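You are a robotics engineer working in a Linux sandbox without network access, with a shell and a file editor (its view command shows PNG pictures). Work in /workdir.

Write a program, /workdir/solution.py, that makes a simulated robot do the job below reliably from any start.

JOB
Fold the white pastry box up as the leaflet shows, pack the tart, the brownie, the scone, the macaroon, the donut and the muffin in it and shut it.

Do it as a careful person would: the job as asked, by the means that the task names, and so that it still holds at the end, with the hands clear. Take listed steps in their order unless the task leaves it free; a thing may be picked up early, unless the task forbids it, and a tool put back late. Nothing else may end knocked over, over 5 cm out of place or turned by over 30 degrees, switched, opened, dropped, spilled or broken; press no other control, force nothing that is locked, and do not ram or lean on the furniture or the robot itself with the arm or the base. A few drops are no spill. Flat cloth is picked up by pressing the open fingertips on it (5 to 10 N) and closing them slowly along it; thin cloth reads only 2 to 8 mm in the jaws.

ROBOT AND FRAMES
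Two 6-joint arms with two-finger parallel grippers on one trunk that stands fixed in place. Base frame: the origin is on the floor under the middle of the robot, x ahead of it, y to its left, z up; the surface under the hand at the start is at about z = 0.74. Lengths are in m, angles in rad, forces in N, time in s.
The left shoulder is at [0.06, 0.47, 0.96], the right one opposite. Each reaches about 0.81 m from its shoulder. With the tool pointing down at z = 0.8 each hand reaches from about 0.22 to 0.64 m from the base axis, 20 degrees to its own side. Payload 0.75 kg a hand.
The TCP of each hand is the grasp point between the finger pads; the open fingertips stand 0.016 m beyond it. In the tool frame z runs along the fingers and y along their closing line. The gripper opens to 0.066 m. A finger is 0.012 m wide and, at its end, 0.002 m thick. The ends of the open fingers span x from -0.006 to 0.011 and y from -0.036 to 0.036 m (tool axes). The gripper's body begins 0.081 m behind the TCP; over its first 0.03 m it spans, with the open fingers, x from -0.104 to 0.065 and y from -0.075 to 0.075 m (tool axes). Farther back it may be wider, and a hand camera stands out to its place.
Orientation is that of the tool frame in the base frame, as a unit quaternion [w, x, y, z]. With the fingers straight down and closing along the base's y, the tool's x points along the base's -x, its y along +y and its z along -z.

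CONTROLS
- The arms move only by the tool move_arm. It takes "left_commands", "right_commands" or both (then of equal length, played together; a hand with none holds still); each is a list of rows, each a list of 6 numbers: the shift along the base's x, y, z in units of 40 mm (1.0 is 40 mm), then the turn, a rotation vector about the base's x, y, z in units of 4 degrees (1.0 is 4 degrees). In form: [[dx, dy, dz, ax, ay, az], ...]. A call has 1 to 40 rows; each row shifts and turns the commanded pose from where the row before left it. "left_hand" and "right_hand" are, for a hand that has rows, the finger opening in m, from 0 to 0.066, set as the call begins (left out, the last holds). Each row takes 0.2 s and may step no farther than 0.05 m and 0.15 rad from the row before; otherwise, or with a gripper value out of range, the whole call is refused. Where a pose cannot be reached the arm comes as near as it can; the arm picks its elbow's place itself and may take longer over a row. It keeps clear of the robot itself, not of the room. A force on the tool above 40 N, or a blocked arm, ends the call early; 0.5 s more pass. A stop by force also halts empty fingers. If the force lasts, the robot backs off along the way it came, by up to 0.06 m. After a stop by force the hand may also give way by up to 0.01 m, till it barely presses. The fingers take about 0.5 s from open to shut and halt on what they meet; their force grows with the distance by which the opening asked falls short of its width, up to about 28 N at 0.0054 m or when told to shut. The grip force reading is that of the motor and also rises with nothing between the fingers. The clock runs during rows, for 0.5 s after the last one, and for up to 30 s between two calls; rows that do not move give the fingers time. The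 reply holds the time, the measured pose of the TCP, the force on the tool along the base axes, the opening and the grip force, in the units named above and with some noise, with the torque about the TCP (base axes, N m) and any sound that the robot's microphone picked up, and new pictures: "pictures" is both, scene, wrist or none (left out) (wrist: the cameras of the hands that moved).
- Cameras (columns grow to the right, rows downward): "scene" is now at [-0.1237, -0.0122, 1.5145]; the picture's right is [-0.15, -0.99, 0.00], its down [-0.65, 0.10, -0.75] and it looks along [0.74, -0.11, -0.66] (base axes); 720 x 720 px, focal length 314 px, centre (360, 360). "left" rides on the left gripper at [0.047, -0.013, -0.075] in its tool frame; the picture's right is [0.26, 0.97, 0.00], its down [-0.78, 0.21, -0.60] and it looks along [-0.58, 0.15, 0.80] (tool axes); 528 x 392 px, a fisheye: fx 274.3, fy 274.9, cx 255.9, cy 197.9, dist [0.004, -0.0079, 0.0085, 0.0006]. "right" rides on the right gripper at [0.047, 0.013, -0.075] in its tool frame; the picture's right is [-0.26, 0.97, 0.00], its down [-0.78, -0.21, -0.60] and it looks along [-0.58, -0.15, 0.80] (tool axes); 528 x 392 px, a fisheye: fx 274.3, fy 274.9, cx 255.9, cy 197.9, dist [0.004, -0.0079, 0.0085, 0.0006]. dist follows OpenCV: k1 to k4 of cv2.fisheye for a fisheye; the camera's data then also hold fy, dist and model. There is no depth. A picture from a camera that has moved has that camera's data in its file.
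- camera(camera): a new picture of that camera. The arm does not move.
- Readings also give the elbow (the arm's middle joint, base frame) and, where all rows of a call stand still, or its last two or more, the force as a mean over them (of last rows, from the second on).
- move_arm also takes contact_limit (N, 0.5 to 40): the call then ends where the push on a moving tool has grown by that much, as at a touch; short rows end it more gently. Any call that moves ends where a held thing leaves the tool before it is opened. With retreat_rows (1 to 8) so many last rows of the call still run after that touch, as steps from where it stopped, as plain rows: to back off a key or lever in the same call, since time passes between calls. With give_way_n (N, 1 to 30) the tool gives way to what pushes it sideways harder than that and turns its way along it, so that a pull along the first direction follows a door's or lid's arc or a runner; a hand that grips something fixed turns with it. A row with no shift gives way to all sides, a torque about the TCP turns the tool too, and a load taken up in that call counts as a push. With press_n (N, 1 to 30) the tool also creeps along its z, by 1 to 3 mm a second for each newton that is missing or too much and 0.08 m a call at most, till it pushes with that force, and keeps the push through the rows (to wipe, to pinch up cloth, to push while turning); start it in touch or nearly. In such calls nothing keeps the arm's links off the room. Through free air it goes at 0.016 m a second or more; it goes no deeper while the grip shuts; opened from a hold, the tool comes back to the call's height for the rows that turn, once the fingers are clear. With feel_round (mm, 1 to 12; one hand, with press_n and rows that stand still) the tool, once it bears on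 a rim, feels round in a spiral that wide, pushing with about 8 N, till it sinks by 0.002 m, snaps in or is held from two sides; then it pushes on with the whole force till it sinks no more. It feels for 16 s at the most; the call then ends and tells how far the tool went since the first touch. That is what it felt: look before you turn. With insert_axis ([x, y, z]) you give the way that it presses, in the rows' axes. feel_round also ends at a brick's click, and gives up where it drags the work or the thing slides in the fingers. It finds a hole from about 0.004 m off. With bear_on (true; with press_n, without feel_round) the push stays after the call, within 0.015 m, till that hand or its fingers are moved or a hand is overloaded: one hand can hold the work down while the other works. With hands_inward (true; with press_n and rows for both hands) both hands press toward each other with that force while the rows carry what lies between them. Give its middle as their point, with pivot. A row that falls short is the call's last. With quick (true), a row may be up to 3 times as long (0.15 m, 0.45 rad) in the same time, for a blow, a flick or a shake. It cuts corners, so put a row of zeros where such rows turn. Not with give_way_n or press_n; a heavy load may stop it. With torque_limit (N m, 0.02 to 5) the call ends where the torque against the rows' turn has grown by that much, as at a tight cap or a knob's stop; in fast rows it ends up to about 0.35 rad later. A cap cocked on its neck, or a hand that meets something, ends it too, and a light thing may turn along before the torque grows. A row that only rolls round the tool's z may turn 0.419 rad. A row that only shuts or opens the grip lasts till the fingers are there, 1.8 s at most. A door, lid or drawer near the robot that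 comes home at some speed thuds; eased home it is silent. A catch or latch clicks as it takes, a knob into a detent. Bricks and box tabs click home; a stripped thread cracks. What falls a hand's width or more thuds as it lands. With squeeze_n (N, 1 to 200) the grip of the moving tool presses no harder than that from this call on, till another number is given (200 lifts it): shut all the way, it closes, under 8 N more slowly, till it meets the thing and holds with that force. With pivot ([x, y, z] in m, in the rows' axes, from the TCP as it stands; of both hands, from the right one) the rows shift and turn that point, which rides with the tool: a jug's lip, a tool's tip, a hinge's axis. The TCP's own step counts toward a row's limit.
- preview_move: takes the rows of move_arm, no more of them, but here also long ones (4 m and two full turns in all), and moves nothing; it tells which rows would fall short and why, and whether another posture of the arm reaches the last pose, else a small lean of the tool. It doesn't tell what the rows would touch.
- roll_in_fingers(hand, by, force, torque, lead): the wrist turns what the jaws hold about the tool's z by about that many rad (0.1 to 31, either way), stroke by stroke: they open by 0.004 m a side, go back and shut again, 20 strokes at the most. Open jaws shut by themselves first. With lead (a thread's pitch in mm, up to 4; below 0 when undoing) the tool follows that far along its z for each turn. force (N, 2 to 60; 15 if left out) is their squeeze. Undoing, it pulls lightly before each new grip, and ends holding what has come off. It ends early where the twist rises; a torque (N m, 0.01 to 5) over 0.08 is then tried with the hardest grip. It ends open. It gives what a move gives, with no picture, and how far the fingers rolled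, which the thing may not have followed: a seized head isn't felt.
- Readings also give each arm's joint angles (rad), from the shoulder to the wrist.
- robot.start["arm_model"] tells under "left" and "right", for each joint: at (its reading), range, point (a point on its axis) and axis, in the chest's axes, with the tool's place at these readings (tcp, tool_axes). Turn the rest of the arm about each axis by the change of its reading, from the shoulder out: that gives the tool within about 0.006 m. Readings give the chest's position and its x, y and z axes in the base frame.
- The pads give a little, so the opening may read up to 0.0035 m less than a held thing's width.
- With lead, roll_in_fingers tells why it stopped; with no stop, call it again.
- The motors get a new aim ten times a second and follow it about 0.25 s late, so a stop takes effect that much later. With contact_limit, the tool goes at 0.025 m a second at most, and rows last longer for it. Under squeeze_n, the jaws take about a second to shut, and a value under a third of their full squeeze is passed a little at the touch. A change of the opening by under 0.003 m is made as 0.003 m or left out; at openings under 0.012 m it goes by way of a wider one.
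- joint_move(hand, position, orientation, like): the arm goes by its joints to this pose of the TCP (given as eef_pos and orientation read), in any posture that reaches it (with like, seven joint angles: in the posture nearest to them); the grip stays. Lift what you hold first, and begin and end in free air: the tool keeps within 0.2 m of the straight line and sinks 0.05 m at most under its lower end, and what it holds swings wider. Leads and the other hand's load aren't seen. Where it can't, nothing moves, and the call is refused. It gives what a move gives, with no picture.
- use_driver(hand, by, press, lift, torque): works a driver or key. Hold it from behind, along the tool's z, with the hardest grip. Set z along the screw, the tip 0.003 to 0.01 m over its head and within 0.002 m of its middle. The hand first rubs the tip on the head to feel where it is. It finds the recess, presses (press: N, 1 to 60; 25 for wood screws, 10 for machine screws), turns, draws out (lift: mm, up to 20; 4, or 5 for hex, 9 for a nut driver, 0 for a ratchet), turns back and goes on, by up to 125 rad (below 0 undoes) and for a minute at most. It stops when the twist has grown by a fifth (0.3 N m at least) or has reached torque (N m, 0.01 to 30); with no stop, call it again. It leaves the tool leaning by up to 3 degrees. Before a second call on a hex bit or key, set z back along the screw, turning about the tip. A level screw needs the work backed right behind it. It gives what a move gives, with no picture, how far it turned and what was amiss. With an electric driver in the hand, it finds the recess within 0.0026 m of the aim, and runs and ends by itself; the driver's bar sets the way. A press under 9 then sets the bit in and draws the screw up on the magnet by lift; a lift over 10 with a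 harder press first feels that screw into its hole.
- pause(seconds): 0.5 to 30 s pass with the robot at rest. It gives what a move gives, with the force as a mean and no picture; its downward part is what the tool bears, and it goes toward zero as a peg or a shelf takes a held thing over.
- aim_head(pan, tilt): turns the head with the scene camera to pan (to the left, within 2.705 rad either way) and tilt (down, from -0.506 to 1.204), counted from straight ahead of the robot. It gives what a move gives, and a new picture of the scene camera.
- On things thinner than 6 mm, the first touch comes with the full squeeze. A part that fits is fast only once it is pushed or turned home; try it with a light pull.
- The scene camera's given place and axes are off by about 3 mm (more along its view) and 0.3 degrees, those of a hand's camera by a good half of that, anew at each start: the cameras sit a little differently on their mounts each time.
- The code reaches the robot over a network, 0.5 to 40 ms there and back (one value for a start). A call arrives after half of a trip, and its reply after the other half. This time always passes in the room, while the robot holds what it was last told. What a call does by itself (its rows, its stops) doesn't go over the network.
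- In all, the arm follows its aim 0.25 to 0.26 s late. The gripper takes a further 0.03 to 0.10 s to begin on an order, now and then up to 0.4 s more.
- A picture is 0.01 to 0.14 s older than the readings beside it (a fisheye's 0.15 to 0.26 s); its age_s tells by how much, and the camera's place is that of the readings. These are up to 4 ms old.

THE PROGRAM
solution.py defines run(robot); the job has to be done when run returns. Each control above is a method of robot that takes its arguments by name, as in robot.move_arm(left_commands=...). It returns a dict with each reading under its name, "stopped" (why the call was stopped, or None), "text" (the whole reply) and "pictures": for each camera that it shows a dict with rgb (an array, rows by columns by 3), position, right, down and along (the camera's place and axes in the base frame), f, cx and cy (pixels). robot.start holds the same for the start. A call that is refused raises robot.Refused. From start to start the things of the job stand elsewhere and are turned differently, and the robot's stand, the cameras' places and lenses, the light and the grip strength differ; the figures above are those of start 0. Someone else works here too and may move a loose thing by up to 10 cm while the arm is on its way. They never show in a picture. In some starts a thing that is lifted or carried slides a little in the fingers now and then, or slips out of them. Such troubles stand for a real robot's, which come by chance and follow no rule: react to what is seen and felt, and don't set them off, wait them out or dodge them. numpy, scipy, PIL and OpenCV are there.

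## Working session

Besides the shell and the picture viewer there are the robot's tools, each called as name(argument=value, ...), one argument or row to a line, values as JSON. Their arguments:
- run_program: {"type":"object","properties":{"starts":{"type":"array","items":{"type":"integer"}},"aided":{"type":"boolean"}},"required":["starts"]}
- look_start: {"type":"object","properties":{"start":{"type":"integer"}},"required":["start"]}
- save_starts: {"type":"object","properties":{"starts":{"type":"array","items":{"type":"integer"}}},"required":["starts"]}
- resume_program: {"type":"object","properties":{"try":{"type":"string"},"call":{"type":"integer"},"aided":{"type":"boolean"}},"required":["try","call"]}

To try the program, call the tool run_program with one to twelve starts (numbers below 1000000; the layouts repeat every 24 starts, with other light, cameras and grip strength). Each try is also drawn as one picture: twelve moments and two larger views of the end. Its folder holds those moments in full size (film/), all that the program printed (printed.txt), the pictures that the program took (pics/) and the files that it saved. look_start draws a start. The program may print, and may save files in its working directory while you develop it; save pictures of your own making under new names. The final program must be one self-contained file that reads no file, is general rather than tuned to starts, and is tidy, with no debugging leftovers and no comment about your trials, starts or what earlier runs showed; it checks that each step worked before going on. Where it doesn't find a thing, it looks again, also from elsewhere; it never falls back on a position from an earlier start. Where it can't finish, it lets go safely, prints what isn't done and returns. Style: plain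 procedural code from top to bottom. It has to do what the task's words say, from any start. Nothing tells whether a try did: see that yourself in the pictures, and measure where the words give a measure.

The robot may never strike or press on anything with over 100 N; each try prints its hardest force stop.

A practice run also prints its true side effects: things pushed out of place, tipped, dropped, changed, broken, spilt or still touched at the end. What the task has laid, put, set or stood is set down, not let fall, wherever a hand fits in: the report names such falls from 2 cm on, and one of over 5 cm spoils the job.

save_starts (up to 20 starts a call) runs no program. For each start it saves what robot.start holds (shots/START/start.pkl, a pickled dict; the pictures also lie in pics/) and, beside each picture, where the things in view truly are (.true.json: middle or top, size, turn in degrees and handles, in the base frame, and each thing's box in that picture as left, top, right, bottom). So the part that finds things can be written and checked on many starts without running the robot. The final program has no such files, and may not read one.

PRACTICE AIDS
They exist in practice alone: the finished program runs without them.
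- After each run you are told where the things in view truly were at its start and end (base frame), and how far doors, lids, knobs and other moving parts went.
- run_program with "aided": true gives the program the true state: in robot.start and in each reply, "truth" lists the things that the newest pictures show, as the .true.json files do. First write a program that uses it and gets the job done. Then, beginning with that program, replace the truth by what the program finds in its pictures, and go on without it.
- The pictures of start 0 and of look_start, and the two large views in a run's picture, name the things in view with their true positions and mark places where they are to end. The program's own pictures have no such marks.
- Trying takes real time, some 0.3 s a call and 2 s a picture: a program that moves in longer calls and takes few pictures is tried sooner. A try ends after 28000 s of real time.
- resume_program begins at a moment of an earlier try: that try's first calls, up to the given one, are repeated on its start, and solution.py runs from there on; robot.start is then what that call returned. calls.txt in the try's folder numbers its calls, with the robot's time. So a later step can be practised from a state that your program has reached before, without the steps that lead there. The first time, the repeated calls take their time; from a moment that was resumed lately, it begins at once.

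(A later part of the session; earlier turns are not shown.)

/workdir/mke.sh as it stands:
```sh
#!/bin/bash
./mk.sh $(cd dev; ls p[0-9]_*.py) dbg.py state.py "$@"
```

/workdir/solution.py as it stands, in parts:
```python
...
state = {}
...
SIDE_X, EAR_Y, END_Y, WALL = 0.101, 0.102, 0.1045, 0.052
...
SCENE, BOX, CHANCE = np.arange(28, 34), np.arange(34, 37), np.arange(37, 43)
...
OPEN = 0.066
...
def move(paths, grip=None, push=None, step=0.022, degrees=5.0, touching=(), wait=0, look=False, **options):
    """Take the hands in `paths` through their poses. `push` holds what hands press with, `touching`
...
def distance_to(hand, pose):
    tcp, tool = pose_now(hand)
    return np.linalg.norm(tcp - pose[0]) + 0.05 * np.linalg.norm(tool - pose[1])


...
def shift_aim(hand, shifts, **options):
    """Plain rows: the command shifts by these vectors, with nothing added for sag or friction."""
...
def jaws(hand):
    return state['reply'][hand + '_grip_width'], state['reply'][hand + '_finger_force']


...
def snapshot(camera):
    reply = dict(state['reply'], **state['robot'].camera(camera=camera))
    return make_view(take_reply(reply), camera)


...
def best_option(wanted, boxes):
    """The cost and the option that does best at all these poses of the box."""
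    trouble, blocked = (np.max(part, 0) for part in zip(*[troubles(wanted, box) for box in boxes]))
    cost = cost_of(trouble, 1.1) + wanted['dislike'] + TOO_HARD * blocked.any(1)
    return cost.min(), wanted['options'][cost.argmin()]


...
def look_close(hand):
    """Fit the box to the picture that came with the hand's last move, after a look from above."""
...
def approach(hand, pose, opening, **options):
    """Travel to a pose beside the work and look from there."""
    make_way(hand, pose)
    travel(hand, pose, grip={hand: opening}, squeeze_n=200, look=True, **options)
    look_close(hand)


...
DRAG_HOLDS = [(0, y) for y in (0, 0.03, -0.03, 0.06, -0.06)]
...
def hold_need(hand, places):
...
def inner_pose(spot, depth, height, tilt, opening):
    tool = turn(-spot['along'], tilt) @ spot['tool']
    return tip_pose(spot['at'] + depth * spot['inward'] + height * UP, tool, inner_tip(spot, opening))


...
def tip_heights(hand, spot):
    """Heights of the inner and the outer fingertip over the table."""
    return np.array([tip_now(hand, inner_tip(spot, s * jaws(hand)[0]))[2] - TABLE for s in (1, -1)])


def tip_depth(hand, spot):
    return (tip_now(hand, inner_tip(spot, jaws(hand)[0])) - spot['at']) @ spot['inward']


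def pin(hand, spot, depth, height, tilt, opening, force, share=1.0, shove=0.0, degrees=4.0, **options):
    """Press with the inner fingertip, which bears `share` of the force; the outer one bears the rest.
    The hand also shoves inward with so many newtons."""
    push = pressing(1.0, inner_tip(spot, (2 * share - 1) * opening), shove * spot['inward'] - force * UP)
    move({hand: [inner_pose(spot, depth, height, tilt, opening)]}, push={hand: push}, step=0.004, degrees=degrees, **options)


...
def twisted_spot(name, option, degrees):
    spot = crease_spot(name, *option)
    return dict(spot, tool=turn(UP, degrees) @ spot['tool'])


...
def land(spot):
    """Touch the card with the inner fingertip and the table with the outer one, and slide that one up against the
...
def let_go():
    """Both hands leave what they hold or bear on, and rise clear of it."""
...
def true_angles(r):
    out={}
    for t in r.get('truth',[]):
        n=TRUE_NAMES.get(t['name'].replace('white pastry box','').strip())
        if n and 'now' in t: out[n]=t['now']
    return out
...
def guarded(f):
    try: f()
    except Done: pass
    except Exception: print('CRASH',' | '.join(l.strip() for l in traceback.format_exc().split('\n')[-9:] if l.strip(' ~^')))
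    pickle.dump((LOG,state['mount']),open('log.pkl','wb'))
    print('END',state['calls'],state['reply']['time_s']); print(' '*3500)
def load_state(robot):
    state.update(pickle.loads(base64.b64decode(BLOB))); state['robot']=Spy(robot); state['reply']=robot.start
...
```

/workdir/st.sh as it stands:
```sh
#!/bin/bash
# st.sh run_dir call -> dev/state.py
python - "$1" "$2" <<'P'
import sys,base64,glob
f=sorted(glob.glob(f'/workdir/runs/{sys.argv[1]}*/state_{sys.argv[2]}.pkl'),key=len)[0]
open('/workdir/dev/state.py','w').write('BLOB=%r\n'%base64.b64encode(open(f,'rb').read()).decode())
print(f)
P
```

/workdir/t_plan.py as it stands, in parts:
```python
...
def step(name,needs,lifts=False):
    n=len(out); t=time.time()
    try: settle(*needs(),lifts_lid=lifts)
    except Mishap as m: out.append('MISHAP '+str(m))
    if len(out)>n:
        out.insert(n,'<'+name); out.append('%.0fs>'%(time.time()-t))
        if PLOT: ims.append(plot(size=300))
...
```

```bash
cd /workdir && cat > dev/e41.py <<'E'

def trial(name,s1,shove,shares,slow,lean=0,twist=0):
    option=(*state['opt'][:2],lean)
    pose = inner_pose(twisted_spot(name, option, twist), 0.008, 0.018, 0, OPEN)
    if distance_to('left', pose) > 0.035: approach('left', pose, OPEN)
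    spot=twisted_spot(name, option, twist); b0=state['x'][BOX].copy(); touch=land(spot)
    tilt, depth = -np.degrees((touch[0] - touch[1]) / OPEN) - 0.2, tip_depth('left', spot)
    for _ in range(3):
        pin('left', spot, depth, touch[0], tilt, OPEN, 24, share=0.55, shove=shove, degrees=1, wait=1)
        error = np.diff(tip_heights('left', spot) - touch)[0]
        if -0.0006 < error < 0.0002:
            break
        tilt -= np.degrees(error / OPEN)
    shift_aim('left', np.outer([1, 1, 0, 0, 0], 0.001 * (shove>0) * spot['inward']), squeeze_n=s1, left_hand=WALL - 0.004)
    rec=lambda:'%.1f/%.0f[%.1f,%.1f]'%(jaws('left')[0]*1000,jaws('left')[1],*((tip_heights('left',spot)-touch)*1000))
    depth = tip_depth('left', spot)+0.001*(shove>0); w=[rec()]
    for share in shares:
        pin('left', spot, depth, touch[0], tilt - (0.4 if share<0.5 else 0), jaws('left')[0], 26, share=share, shove=shove, wait=1); w.append(rec())
    for t in (0.5, 7.5):
        pin('left', spot, depth, touch[0], t, jaws('left')[0], 25, shove=shove, degrees=slow if t<1 else 5); w.append(rec())
    snapshot('scene'); ang=true_angles(state['reply']).get(name,-9)
    pin('left', spot, depth, touch[0], 1, jaws('left')[0], 10, degrees=5)
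    move({'left': [inner_pose(spot, depth, 0.006, 1, jaws('left')[0])]}, step=0.004, touching=('left',))
    move({'left': [inner_pose(spot, 0.008, 0.018, 0, OPEN)]}, grip={'left':OPEN}, squeeze_n=200, look=True)
    look_close('left')
    print(state['calls'],'S',s1,shove,shares,slow,lean,'ANG %.0f'%ang,'| dh %.1f'%((touch[0]-touch[1])*1000),' '.join(w))
VAR=[(7,2,(0.25,0.6,0.85),0.5),(7,2,(0.8,),0.5),(7,0,(0.4,),5,5),(9,4,(0.4,0.75),0.5)]*6
def exp(robot):
    load_state(robot); home=state['x'][BOX].copy(); state['opt']=(-0.06,1,0)
    for v in VAR:
        if np.linalg.norm(state['x'][BOX][:2]-home[:2])>0.03:
            home[2]=state['x'][BOX][2]; let_go(); step,hand,option,leg=drag_box,'left',*best_option(hold_need('left',DRAG_HOLDS),[state['x'][BOX]])[1:],home-state['x'][BOX]
            step(hand,option,leg)
        try: trial('side+',*v)
        except Mishap as m: print(m); let_go()
def run(robot): guarded(lambda: exp(robot))
E
./st.sh 104_start30 103 && ./mke.sh e41.py && python -c "import ast;ast.parse(open('solution.py').read())"
```

```text
/workdir/runs/104_start30/state_103.pkl
```

resume_program(
  try="104_start30",
  call=103,
  aided=true,
)

```text
start 30: the program ran to its end; ended at 758 s after 473 calls; force stops 0; side effects: none; picture: runs/109_start30/film.png
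truly, at the start (base frame, m): white pastry box middle [0.446, 0.142, 0.741], turned 20.0 degrees; tart middle [0.335, -0.115, 0.751], turned -12.0 degrees; white pastry box inside top [0.445, 0.143, 0.742], turned 20.0 degrees; brownie middle [0.39, -0.241, 0.751], turned 140.0 degrees; scone middle [0.474, -0.177, 0.753], turned 116.0 degrees; macaroon middle [0.359, -0.37, 0.754], turned -99.0 degrees; donut middle [0.586, -0.162, 0.75], turned 130.0 degrees; muffin middle [0.57, -0.259, 0.755], turned -85.0 degrees; white pastry box left front ear middle [0.373, -0.025, 0.741], turned to -0.0 degrees (shut 90.0, open 0.0); white pastry box left side middle [0.327, 0.098, 0.741], turned to 0.0 degrees (shut 90.0, open 0.0); white pastry box front wall middle [0.491, 0.02, 0.741], turned to -0.0 degrees (shut 90.0, open 0.0); white pastry box wall top middle [0.501, -0.007, 0.741], turned to -0.0 degrees (shut 90.0, open 0.0); white pastry box inner wall middle [0.511, -0.033, 0.741], turned to -0.0 degrees (shut 90.0, open 0.0); white pastry box left back ear middle [0.282, 0.22, 0.741], turned to 0.0 degrees (shut 90.0, open 0.0); white pastry box back wall middle [0.4, 0.265, 0.741], turned to -0.0 degrees (shut 90.0, open 0.0); white pastry box right front ear middle [0.61, 0.063, 0.741], turned to -0.0 degrees (shut 90.0, open 0.0)
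truly, at the end (base frame, m): white pastry box middle [0.379, 0.266, 0.741], turned -10.0 degrees; tart middle [0.335, -0.115, 0.751], turned -12.0 degrees; white pastry box inside top [0.379, 0.267, 0.742], turned -10.0 degrees; brownie middle [0.39, -0.241, 0.751], turned 140.0 degrees; scone middle [0.474, -0.177, 0.753], turned 116.0 degrees; macaroon middle [0.359, -0.37, 0.754], turned -99.0 degrees; donut middle [0.586, -0.162, 0.75], turned 130.0 degrees; muffin middle [0.57, -0.259, 0.755], turned -85.0 degrees; white pastry box right side middle [0.504, 0.244, 0.741], turned to 0.0 degrees (shut 90.0, open 0.0); white pastry box right front ear middle [0.482, 0.115, 0.741], turned to 0.1 degrees (shut 90.0, open 0.0); white pastry box front wall middle [0.357, 0.137, 0.741], turned to 0.0 degrees (shut 90.0, open 0.0); white pastry box wall top middle [0.352, 0.109, 0.741], turned to -0.0 degrees (shut 90.0, open 0.0); white pastry box inner wall middle [0.347, 0.081, 0.741], turned to 0.0 degrees (shut 90.0, open 0.0); white pastry box right back ear middle [0.526, 0.372, 0.741], turned to 0.1 degrees (shut 90.0, open 0.0); white pastry box back wall middle [0.401, 0.395, 0.741], turned to -0.0 degrees (shut 90.0, open 0.0); white pastry box left side middle [0.279, 0.283, 0.767], turned to 89.8 degrees (shut 90.0, open 0.0)
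truly, parts that move: white pastry box left front ear turns from 90 (shut) to 0 (open) degrees: -0 at the start, -37.9 to -0 on the way, -37.2 at the end; white pastry box left side turns from 90 (shut) to 0 (open) degrees: 0 at the start, 0 to 89.8 on the way, 89.8 at the end; white pastry box front wall turns from 90 (shut) to 0 (open) degrees: -0 at the start, -0 to 0.1 on the way, 0 at the end; white pastry box wall top turns from 90 (shut) to 0 (open) degrees: -0 at the start, -0 to -0 on the way, -0 at the end; white pastry box inner wall turns from 90 (shut) to 0 (open) degrees: -0 at the start, -0 to -0 on the way, 0 at the end; white pastry box left back ear turns from 90 (shut) to 0 (open) degrees: 0 at the start, -38.8 to 0 on the way, -38.6 at the end; white pastry box back wall turns from 90 (shut) to 0 (open) degrees: -0 at the start, -0.3 to 0.3 on the way, -0 at the end; white pastry box right front ear turns from 90 (shut) to 0 (open) degrees: -0 at the start, -0 to 0.2 on the way, 0.1 at the end
```

```bash
cd /workdir; grep " S " runs/109_*/printed.txt | cut -d' ' -f2- | sort -s -k2,6 | cut -c1-220
```

```text
S 7 0 (0.4,) 5 5 ANG 12 | dh 1.8 65.5/8[0.2,0.1] 65.5/7[0.0,-0.2] 65.3/8[0.0,2.7] 65.0/6[0.5,10.8]
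S 7 0 (0.4,) 5 5 ANG 12 | dh 2.0 65.5/9[-0.0,0.1] 64.2/4[-0.0,-0.1] 62.9/6[0.1,3.0] 62.3/6[0.3,11.3]
S 7 0 (0.4,) 5 5 ANG 12 | dh 1.8 64.3/8[-0.0,0.0] 61.8/5[-0.3,-0.5] 61.4/4[-0.0,2.8] 60.9/6[0.3,10.5]
S 7 0 (0.4,) 5 5 ANG 0 | dh 1.8 64.5/5[-0.0,0.0] 63.4/5[-0.0,-0.2] 63.1/6[0.0,3.2] 48.7/1[0.3,8.0]
S 7 0 (0.4,) 5 5 ANG 0 | dh 2.0 63.6/6[-0.3,-0.1] 61.1/6[-0.1,-0.1] 60.7/5[-0.3,2.8] 49.0/0[0.3,8.5]
S 7 0 (0.4,) 5 5 ANG 0 | dh 2.1 65.3/8[-0.0,0.1] 62.4/4[-0.5,-0.4] 59.8/5[0.1,3.0] 49.1/0[0.2,8.5]
S 7 2 (0.25, 0.6, 0.85) 0.5 0 ANG 10 | dh 2.2 61.4/5[0.1,0.2] 59.6/5[0.1,0.1] 56.4/6[0.1,0.3] 56.4/6[0.1,0.3] 56.0/5[0.1,2.9] 55.5/7[0.7,10.1]
S 7 2 (0.25, 0.6, 0.85) 0.5 0 ANG 10 | dh 2.0 64.3/5[0.2,0.3] 56.6/5[0.5,0.2] 53.0/5[-0.1,0.1] 53.0/6[-0.1,0.2] 53.0/5[0.4,2.8] 52.8/5[0.4,9.1]
S 7 2 (0.25, 0.6, 0.85) 0.5 0 ANG 1 | dh 2.1 61.6/5[0.1,0.2] 61.7/6[0.1,-0.0] 61.7/5[0.1,-0.0] 61.7/5[0.0,0.1] 61.4/4[0.3,3.3] 50.0/0[0.4,8.4]
S 7 2 (0.25, 0.6, 0.85) 0.5 0 ANG 11 | dh 2.2 60.0/6[-0.1,0.1] 60.0/6[-0.2,0.1] 60.0/6[-0.2,0.1] 59.8/6[-0.2,0.2] 59.2/7[0.4,3.6] 58.8/6[0.5,10.3]
S 7 2 (0.25, 0.6, 0.85) 0.5 0 ANG 0 | dh 2.0 64.3/4[-0.0,0.0] 64.3/4[-0.1,-0.1] 64.3/5[-0.1,-0.1] 64.3/4[-0.1,-0.1] 63.7/8[0.1,2.7] 49.1/1[0.1,7.8]
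S 7 2 (0.25, 0.6, 0.85) 0.5 0 ANG 10 | dh 2.4 55.4/6[-0.4,0.1] 52.1/4[-0.4,-0.0] 50.4/6[-0.5,-0.1] 49.9/4[-0.5,-0.1] 49.4/2[0.1,2.9] 49.4/2[0.3,9.2]
S 7 2 (0.8,) 0.5 0 ANG 11 | dh 2.0 61.3/7[-0.1,-0.1] 61.3/6[-0.1,-0.1] 60.8/5[0.0,2.7] 60.2/7[0.2,10.2]
S 7 2 (0.8,) 0.5 0 ANG 10 | dh 2.3 59.3/7[-0.1,0.2] 59.3/7[-0.2,0.1] 58.7/5[-0.1,2.8] 58.4/4[0.3,9.9]
S 7 2 (0.8,) 0.5 0 ANG 12 | dh 2.0 63.9/6[0.1,0.1] 63.9/6[0.0,0.2] 63.8/6[0.1,2.8] 63.5/6[0.3,10.6]
S 7 2 (0.8,) 0.5 0 ANG 10 | dh 2.3 61.3/5[-0.2,0.1] 61.3/5[-0.3,-0.0] 60.3/7[-0.2,2.6] 59.7/4[0.5,10.4]
S 7 2 (0.8,) 0.5 0 ANG 10 | dh 2.4 60.5/8[-0.1,0.3] 60.5/8[-0.1,0.3] 60.1/7[-0.0,3.1] 59.4/5[0.0,10.1]
S 7 2 (0.8,) 0.5 0 ANG 0 | dh 2.2 59.8/7[-0.1,0.2] 59.7/6[-0.2,0.1] 59.3/5[-0.1,2.4] 48.0/0[0.3,8.0]
S 9 4 (0.4, 0.75) 0.5 0 ANG 0 | dh 2.1 57.4/6[0.2,0.3] 55.4/10[-0.1,0.0] 55.3/9[-0.0,0.3] 54.5/5[-0.1,2.1] 47.6/0[0.4,8.2]
S 9 4 (0.4, 0.75) 0.5 0 ANG 9 | dh 2.2 57.9/9[-0.1,0.1] 50.8/4[-0.0,0.1] 49.4/3[-0.1,0.2] 49.0/2[0.1,2.4] 48.8/6[0.5,8.9]
S 9 4 (0.4, 0.75) 0.5 0 ANG 11 | dh 2.0 61.7/6[-0.2,-0.1] 61.7/6[-0.2,-0.3] 61.7/6[-0.2,-0.3] 60.9/8[0.2,2.8] 60.5/7[0.4,10.0]
S 9 4 (0.4, 0.75) 0.5 0 ANG 9 | dh 2.0 64.0/8[-0.0,-0.0] 56.3/5[-0.2,-0.4] 49.3/5[-0.2,-0.1] 49.0/4[0.1,2.4] 48.8/9[0.4,8.7]
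S 9 4 (0.4, 0.75) 0.5 0 ANG 11 | dh 1.9 61.8/6[-0.0,-0.0] 61.7/7[-0.1,-0.1] 61.7/6[-0.1,-0.1] 61.2/9[0.0,2.1] 60.7/8[0.5,9.9]
S 9 4 (0.4, 0.75) 0.5 0 ANG 0 | dh 2.0 60.6/8[-0.2,-0.1] 59.6/9[-0.2,-0.2] 59.6/9[-0.2,-0.1] 58.2/9[0.1,2.3] 54.5/0[0.5,9.0]
```

```bash
cd /workdir && python - <<'E'
s=open('dev/e41.py').read()
s=s.replace("degrees=slow if t<1 else 5","degrees=0.5 if t<1 else slow")
s=s.replace("VAR=[(7,2,(0.25,0.6,0.85),0.5),(7,2,(0.8,),0.5),(7,0,(0.4,),5,5),(9,4,(0.4,0.75),0.5)]*6","VAR=[(7,2,(0.8,),0.7),(7,2,(0.8,),8),(10,2,(0.8,),0.7),(4.5,2,(0.8,),0.7)]*7")
open('dev/e41.py','w').write(s)
E
./mke.sh e41.py
```

```text
(no output)
```

resume_program(
  try="104_start30",
  call=103,
  aided=true,
)

```text
start 30: the program ran to its end; ended at 812 s after 502 calls; force stops 0; side effects: none; picture: runs/110_start30/film.png
truly, at the start (base frame, m): white pastry box middle [0.446, 0.142, 0.741], turned 20.0 degrees; tart middle [0.335, -0.115, 0.751], turned -12.0 degrees; white pastry box inside top [0.445, 0.143, 0.742], turned 20.0 degrees; brownie middle [0.39, -0.241, 0.751], turned 140.0 degrees; scone middle [0.474, -0.177, 0.753], turned 116.0 degrees; macaroon middle [0.359, -0.37, 0.754], turned -99.0 degrees; donut middle [0.586, -0.162, 0.75], turned 130.0 degrees; muffin middle [0.57, -0.259, 0.755], turned -85.0 degrees; white pastry box left front ear middle [0.373, -0.025, 0.741], turned to -0.0 degrees (shut 90.0, open 0.0); white pastry box left side middle [0.327, 0.098, 0.741], turned to 0.0 degrees (shut 90.0, open 0.0); white pastry box front wall middle [0.491, 0.02, 0.741], turned to -0.0 degrees (shut 90.0, open 0.0); white pastry box wall top middle [0.501, -0.007, 0.741], turned to -0.0 degrees (shut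 90.0, open 0.0); white pastry box inner wall middle [0.511, -0.033, 0.741], turned to -0.0 degrees (shut 90.0, open 0.0); white pastry box left back ear middle [0.282, 0.22, 0.741], turned to 0.0 degrees (shut 90.0, open 0.0); white pastry box back wall middle [0.4, 0.265, 0.741], turned to -0.0 degrees (shut 90.0, open 0.0); white pastry box right front ear middle [0.61, 0.063, 0.741], turned to -0.0 degrees (shut 90.0, open 0.0)
truly, at the end (base frame, m): white pastry box middle [0.389, 0.26, 0.741], turned -3.0 degrees; tart middle [0.335, -0.115, 0.751], turned -12.0 degrees; white pastry box inside top [0.389, 0.262, 0.742], turned -3.0 degrees; brownie middle [0.39, -0.241, 0.751], turned 140.0 degrees; scone middle [0.474, -0.177, 0.753], turned 116.0 degrees; macaroon middle [0.359, -0.37, 0.754], turned -99.0 degrees; donut middle [0.586, -0.162, 0.75], turned 130.0 degrees; muffin middle [0.57, -0.259, 0.755], turned -85.0 degrees; white pastry box right side middle [0.516, 0.253, 0.741], turned to 0.0 degrees (shut 90.0, open 0.0); white pastry box right front ear middle [0.508, 0.122, 0.741], turned to 0.1 degrees (shut 90.0, open 0.0); white pastry box front wall middle [0.382, 0.13, 0.741], turned to 0.0 degrees (shut 90.0, open 0.0); white pastry box wall top middle [0.38, 0.102, 0.741], turned to -0.0 degrees (shut 90.0, open 0.0); white pastry box inner wall middle [0.379, 0.074, 0.741], turned to 0.0 degrees (shut 90.0, open 0.0); white pastry box right back ear middle [0.523, 0.383, 0.741], turned to 0.1 degrees (shut 90.0, open 0.0); leaflet middle [0.761, 0.193, 0.873], turned -77.0 degrees; white pastry box back wall middle [0.397, 0.391, 0.741], turned to -0.0 degrees (shut 90.0, open 0.0)
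truly, parts that move: white pastry box left front ear turns from 90 (shut) to 0 (open) degrees: -0 at the start, -37.9 to -0 on the way, -37.3 at the end; white pastry box left side turns from 90 (shut) to 0 (open) degrees: 0 at the start, 0 to 89.8 on the way, 89.7 at the end; white pastry box front wall turns from 90 (shut) to 0 (open) degrees: -0 at the start, -0 to 0.1 on the way, 0 at the end; white pastry box wall top turns from 90 (shut) to 0 (open) degrees: -0 at the start, -0 to -0 on the way, -0 at the end; white pastry box inner wall turns from 90 (shut) to 0 (open) degrees: -0 at the start, -0 to -0 on the way, 0 at the end; white pastry box left back ear turns from 90 (shut) to 0 (open) degrees: 0 at the start, -38.8 to 0 on the way, -38.6 at the end; white pastry box back wall turns from 90 (shut) to 0 (open) degrees: -0 at the start, -0.3 to 0.3 on the way, -0 at the end; white pastry box right front ear turns from 90 (shut) to 0 (open) degrees: -0 at the start, -0 to 0.2 on the way, 0.1 at the end
```

```bash
cd /workdir; grep " S " runs/110_*/printed.txt | cut -d' ' -f2- | sort -s -k2,6 | cut -c1-220
```

```text
S 10 2 (0.8,) 0.7 0 ANG 11 | dh 2.1 63.3/8[0.1,0.2] 63.0/9[0.1,0.2] 62.3/10[0.2,3.2] 62.0/9[0.4,10.5]
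S 10 2 (0.8,) 0.7 0 ANG 11 | dh 2.2 64.3/9[0.3,0.7] 62.7/9[0.3,0.3] 62.1/9[0.2,3.1] 61.6/9[0.7,10.8]
S 10 2 (0.8,) 0.7 0 ANG 0 | dh 2.1 62.5/9[-0.3,-0.0] 58.2/10[-0.4,-0.2] 57.0/9[0.0,2.7] 48.7/0[0.1,7.7]
S 10 2 (0.8,) 0.7 0 ANG 11 | dh 2.0 64.3/9[-0.0,-0.0] 64.3/9[-0.0,0.0] 63.9/8[0.1,2.6] 63.3/7[0.3,10.5]
S 10 2 (0.8,) 0.7 0 ANG 10 | dh 2.2 60.7/8[0.0,0.4] 60.4/9[-0.0,0.2] 59.7/9[0.2,3.1] 59.0/9[0.2,10.0]
S 10 2 (0.8,) 0.7 0 ANG 1 | dh 2.4 61.6/9[-0.3,0.2] 59.4/9[-0.4,0.1] 58.1/10[-0.2,2.7] 49.0/0[-0.2,8.1]
S 10 2 (0.8,) 0.7 0 ANG 12 | dh 2.1 65.0/9[-0.1,0.1] 64.9/9[-0.2,-0.0] 64.5/10[0.1,3.0] 63.7/9[0.4,10.7]
S 4.5 2 (0.8,) 0.7 0 ANG 12 | dh 1.9 64.3/4[-0.1,-0.1] 64.3/4[-0.1,-0.2] 64.1/4[0.2,3.0] 63.7/4[0.2,11.0]
S 4.5 2 (0.8,) 0.7 0 ANG 11 | dh 2.1 60.9/7[0.0,0.2] 60.7/6[-0.1,0.1] 60.5/6[0.0,3.1] 60.1/5[0.4,10.3]
S 4.5 2 (0.8,) 0.7 0 ANG 11 | dh 2.3 58.0/4[-0.1,0.2] 57.9/3[-0.1,0.2] 57.5/3[0.1,2.9] 57.3/3[0.3,10.2]
S 4.5 2 (0.8,) 0.7 0 ANG 11 | dh 2.2 63.1/4[0.0,0.2] 63.1/3[-0.1,0.1] 62.7/4[-0.1,2.9] 62.4/3[0.5,10.6]
S 4.5 2 (0.8,) 0.7 0 ANG 11 | dh 2.4 60.0/4[-0.4,0.1] 60.0/5[-0.5,-0.0] 59.7/3[-0.0,3.0] 59.4/2[0.0,10.0]
S 4.5 2 (0.8,) 0.7 0 ANG 12 | dh 2.3 64.6/5[-0.2,0.2] 64.7/5[-0.3,-0.0] 64.5/5[-0.1,3.4] 63.9/3[0.3,11.0]
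S 4.5 2 (0.8,) 0.7 0 ANG 11 | dh 2.3 59.8/4[-0.2,0.0] 59.8/4[-0.2,0.0] 59.5/3[-0.1,2.8] 59.2/3[0.5,10.5]
S 7 2 (0.8,) 0.7 0 ANG 11 | dh 2.1 64.0/7[0.1,0.1] 64.0/8[-0.0,0.2] 63.9/6[0.3,2.8] 63.5/5[0.6,10.9]
S 7 2 (0.8,) 0.7 0 ANG 12 | dh 2.0 64.8/6[0.1,0.1] 64.8/6[0.0,-0.0] 64.7/6[0.3,3.1] 64.3/5[0.3,10.7]
S 7 2 (0.8,) 0.7 0 ANG 0 | dh 2.0 64.3/4[-0.3,-0.2] 64.3/5[-0.3,-0.1] 64.1/6[-0.1,2.7] 49.5/2[0.3,8.1]
S 7 2 (0.8,) 0.7 0 ANG 11 | dh 1.9 63.9/7[-0.1,-0.2] 63.9/6[-0.1,-0.2] 63.3/5[0.2,2.8] 62.9/6[0.2,10.2]
S 7 2 (0.8,) 0.7 0 ANG 11 | dh 2.1 63.0/7[-0.2,-0.1] 63.0/7[-0.3,-0.2] 62.5/5[-0.3,2.3] 62.0/7[0.2,10.0]
S 7 2 (0.8,) 0.7 0 ANG 12 | dh 1.9 64.3/8[0.3,0.3] 64.1/8[0.2,0.3] 63.9/6[0.2,3.1] 63.4/5[0.6,10.7]
S 7 2 (0.8,) 0.7 0 ANG 0 | dh 2.3 62.6/5[-0.2,0.1] 62.6/5[-0.2,0.1] 62.0/8[-0.2,3.1] 49.9/0[0.3,8.7]
S 7 2 (0.8,) 8 0 ANG 11 | dh 1.8 63.5/5[0.4,0.2] 63.4/4[0.5,0.4] 62.9/7[0.2,2.3] 62.6/6[0.6,10.4]
S 7 2 (0.8,) 8 0 ANG 12 | dh 2.1 63.7/6[-0.2,-0.0] 63.7/6[-0.3,-0.2] 63.6/4[0.1,2.8] 63.0/10[0.4,11.1]
S 7 2 (0.8,) 8 0 ANG 11 | dh 2.2 63.6/5[-0.2,0.1] 63.6/5[-0.2,0.0] 63.1/7[-0.1,2.6] 62.8/6[0.2,10.2]
S 7 2 (0.8,) 8 0 ANG 0 | dh 2.0 64.3/5[-0.0,-0.0] 64.3/4[-0.0,-0.0] 63.9/9[0.1,2.7] 57.8/0[0.1,9.4]
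S 7 2 (0.8,) 8 0 ANG 0 | dh 1.8 63.7/6[0.4,0.1] 63.5/5[0.2,0.1] 63.3/4[0.4,2.8] 50.7/0[0.4,8.5]
S 7 2 (0.8,) 8 0 ANG -0 | dh 2.0 63.4/4[-0.0,-0.1] 63.4/5[-0.2,0.0] 63.1/7[0.2,3.0] 60.1/0[0.2,9.6]
S 7 2 (0.8,) 8 0 ANG 10 | dh 2.3 50.0/8[-0.2,0.4] 49.5/7[0.0,0.4] 49.0/5[0.0,3.0] 49.0/4[0.6,9.2]
```

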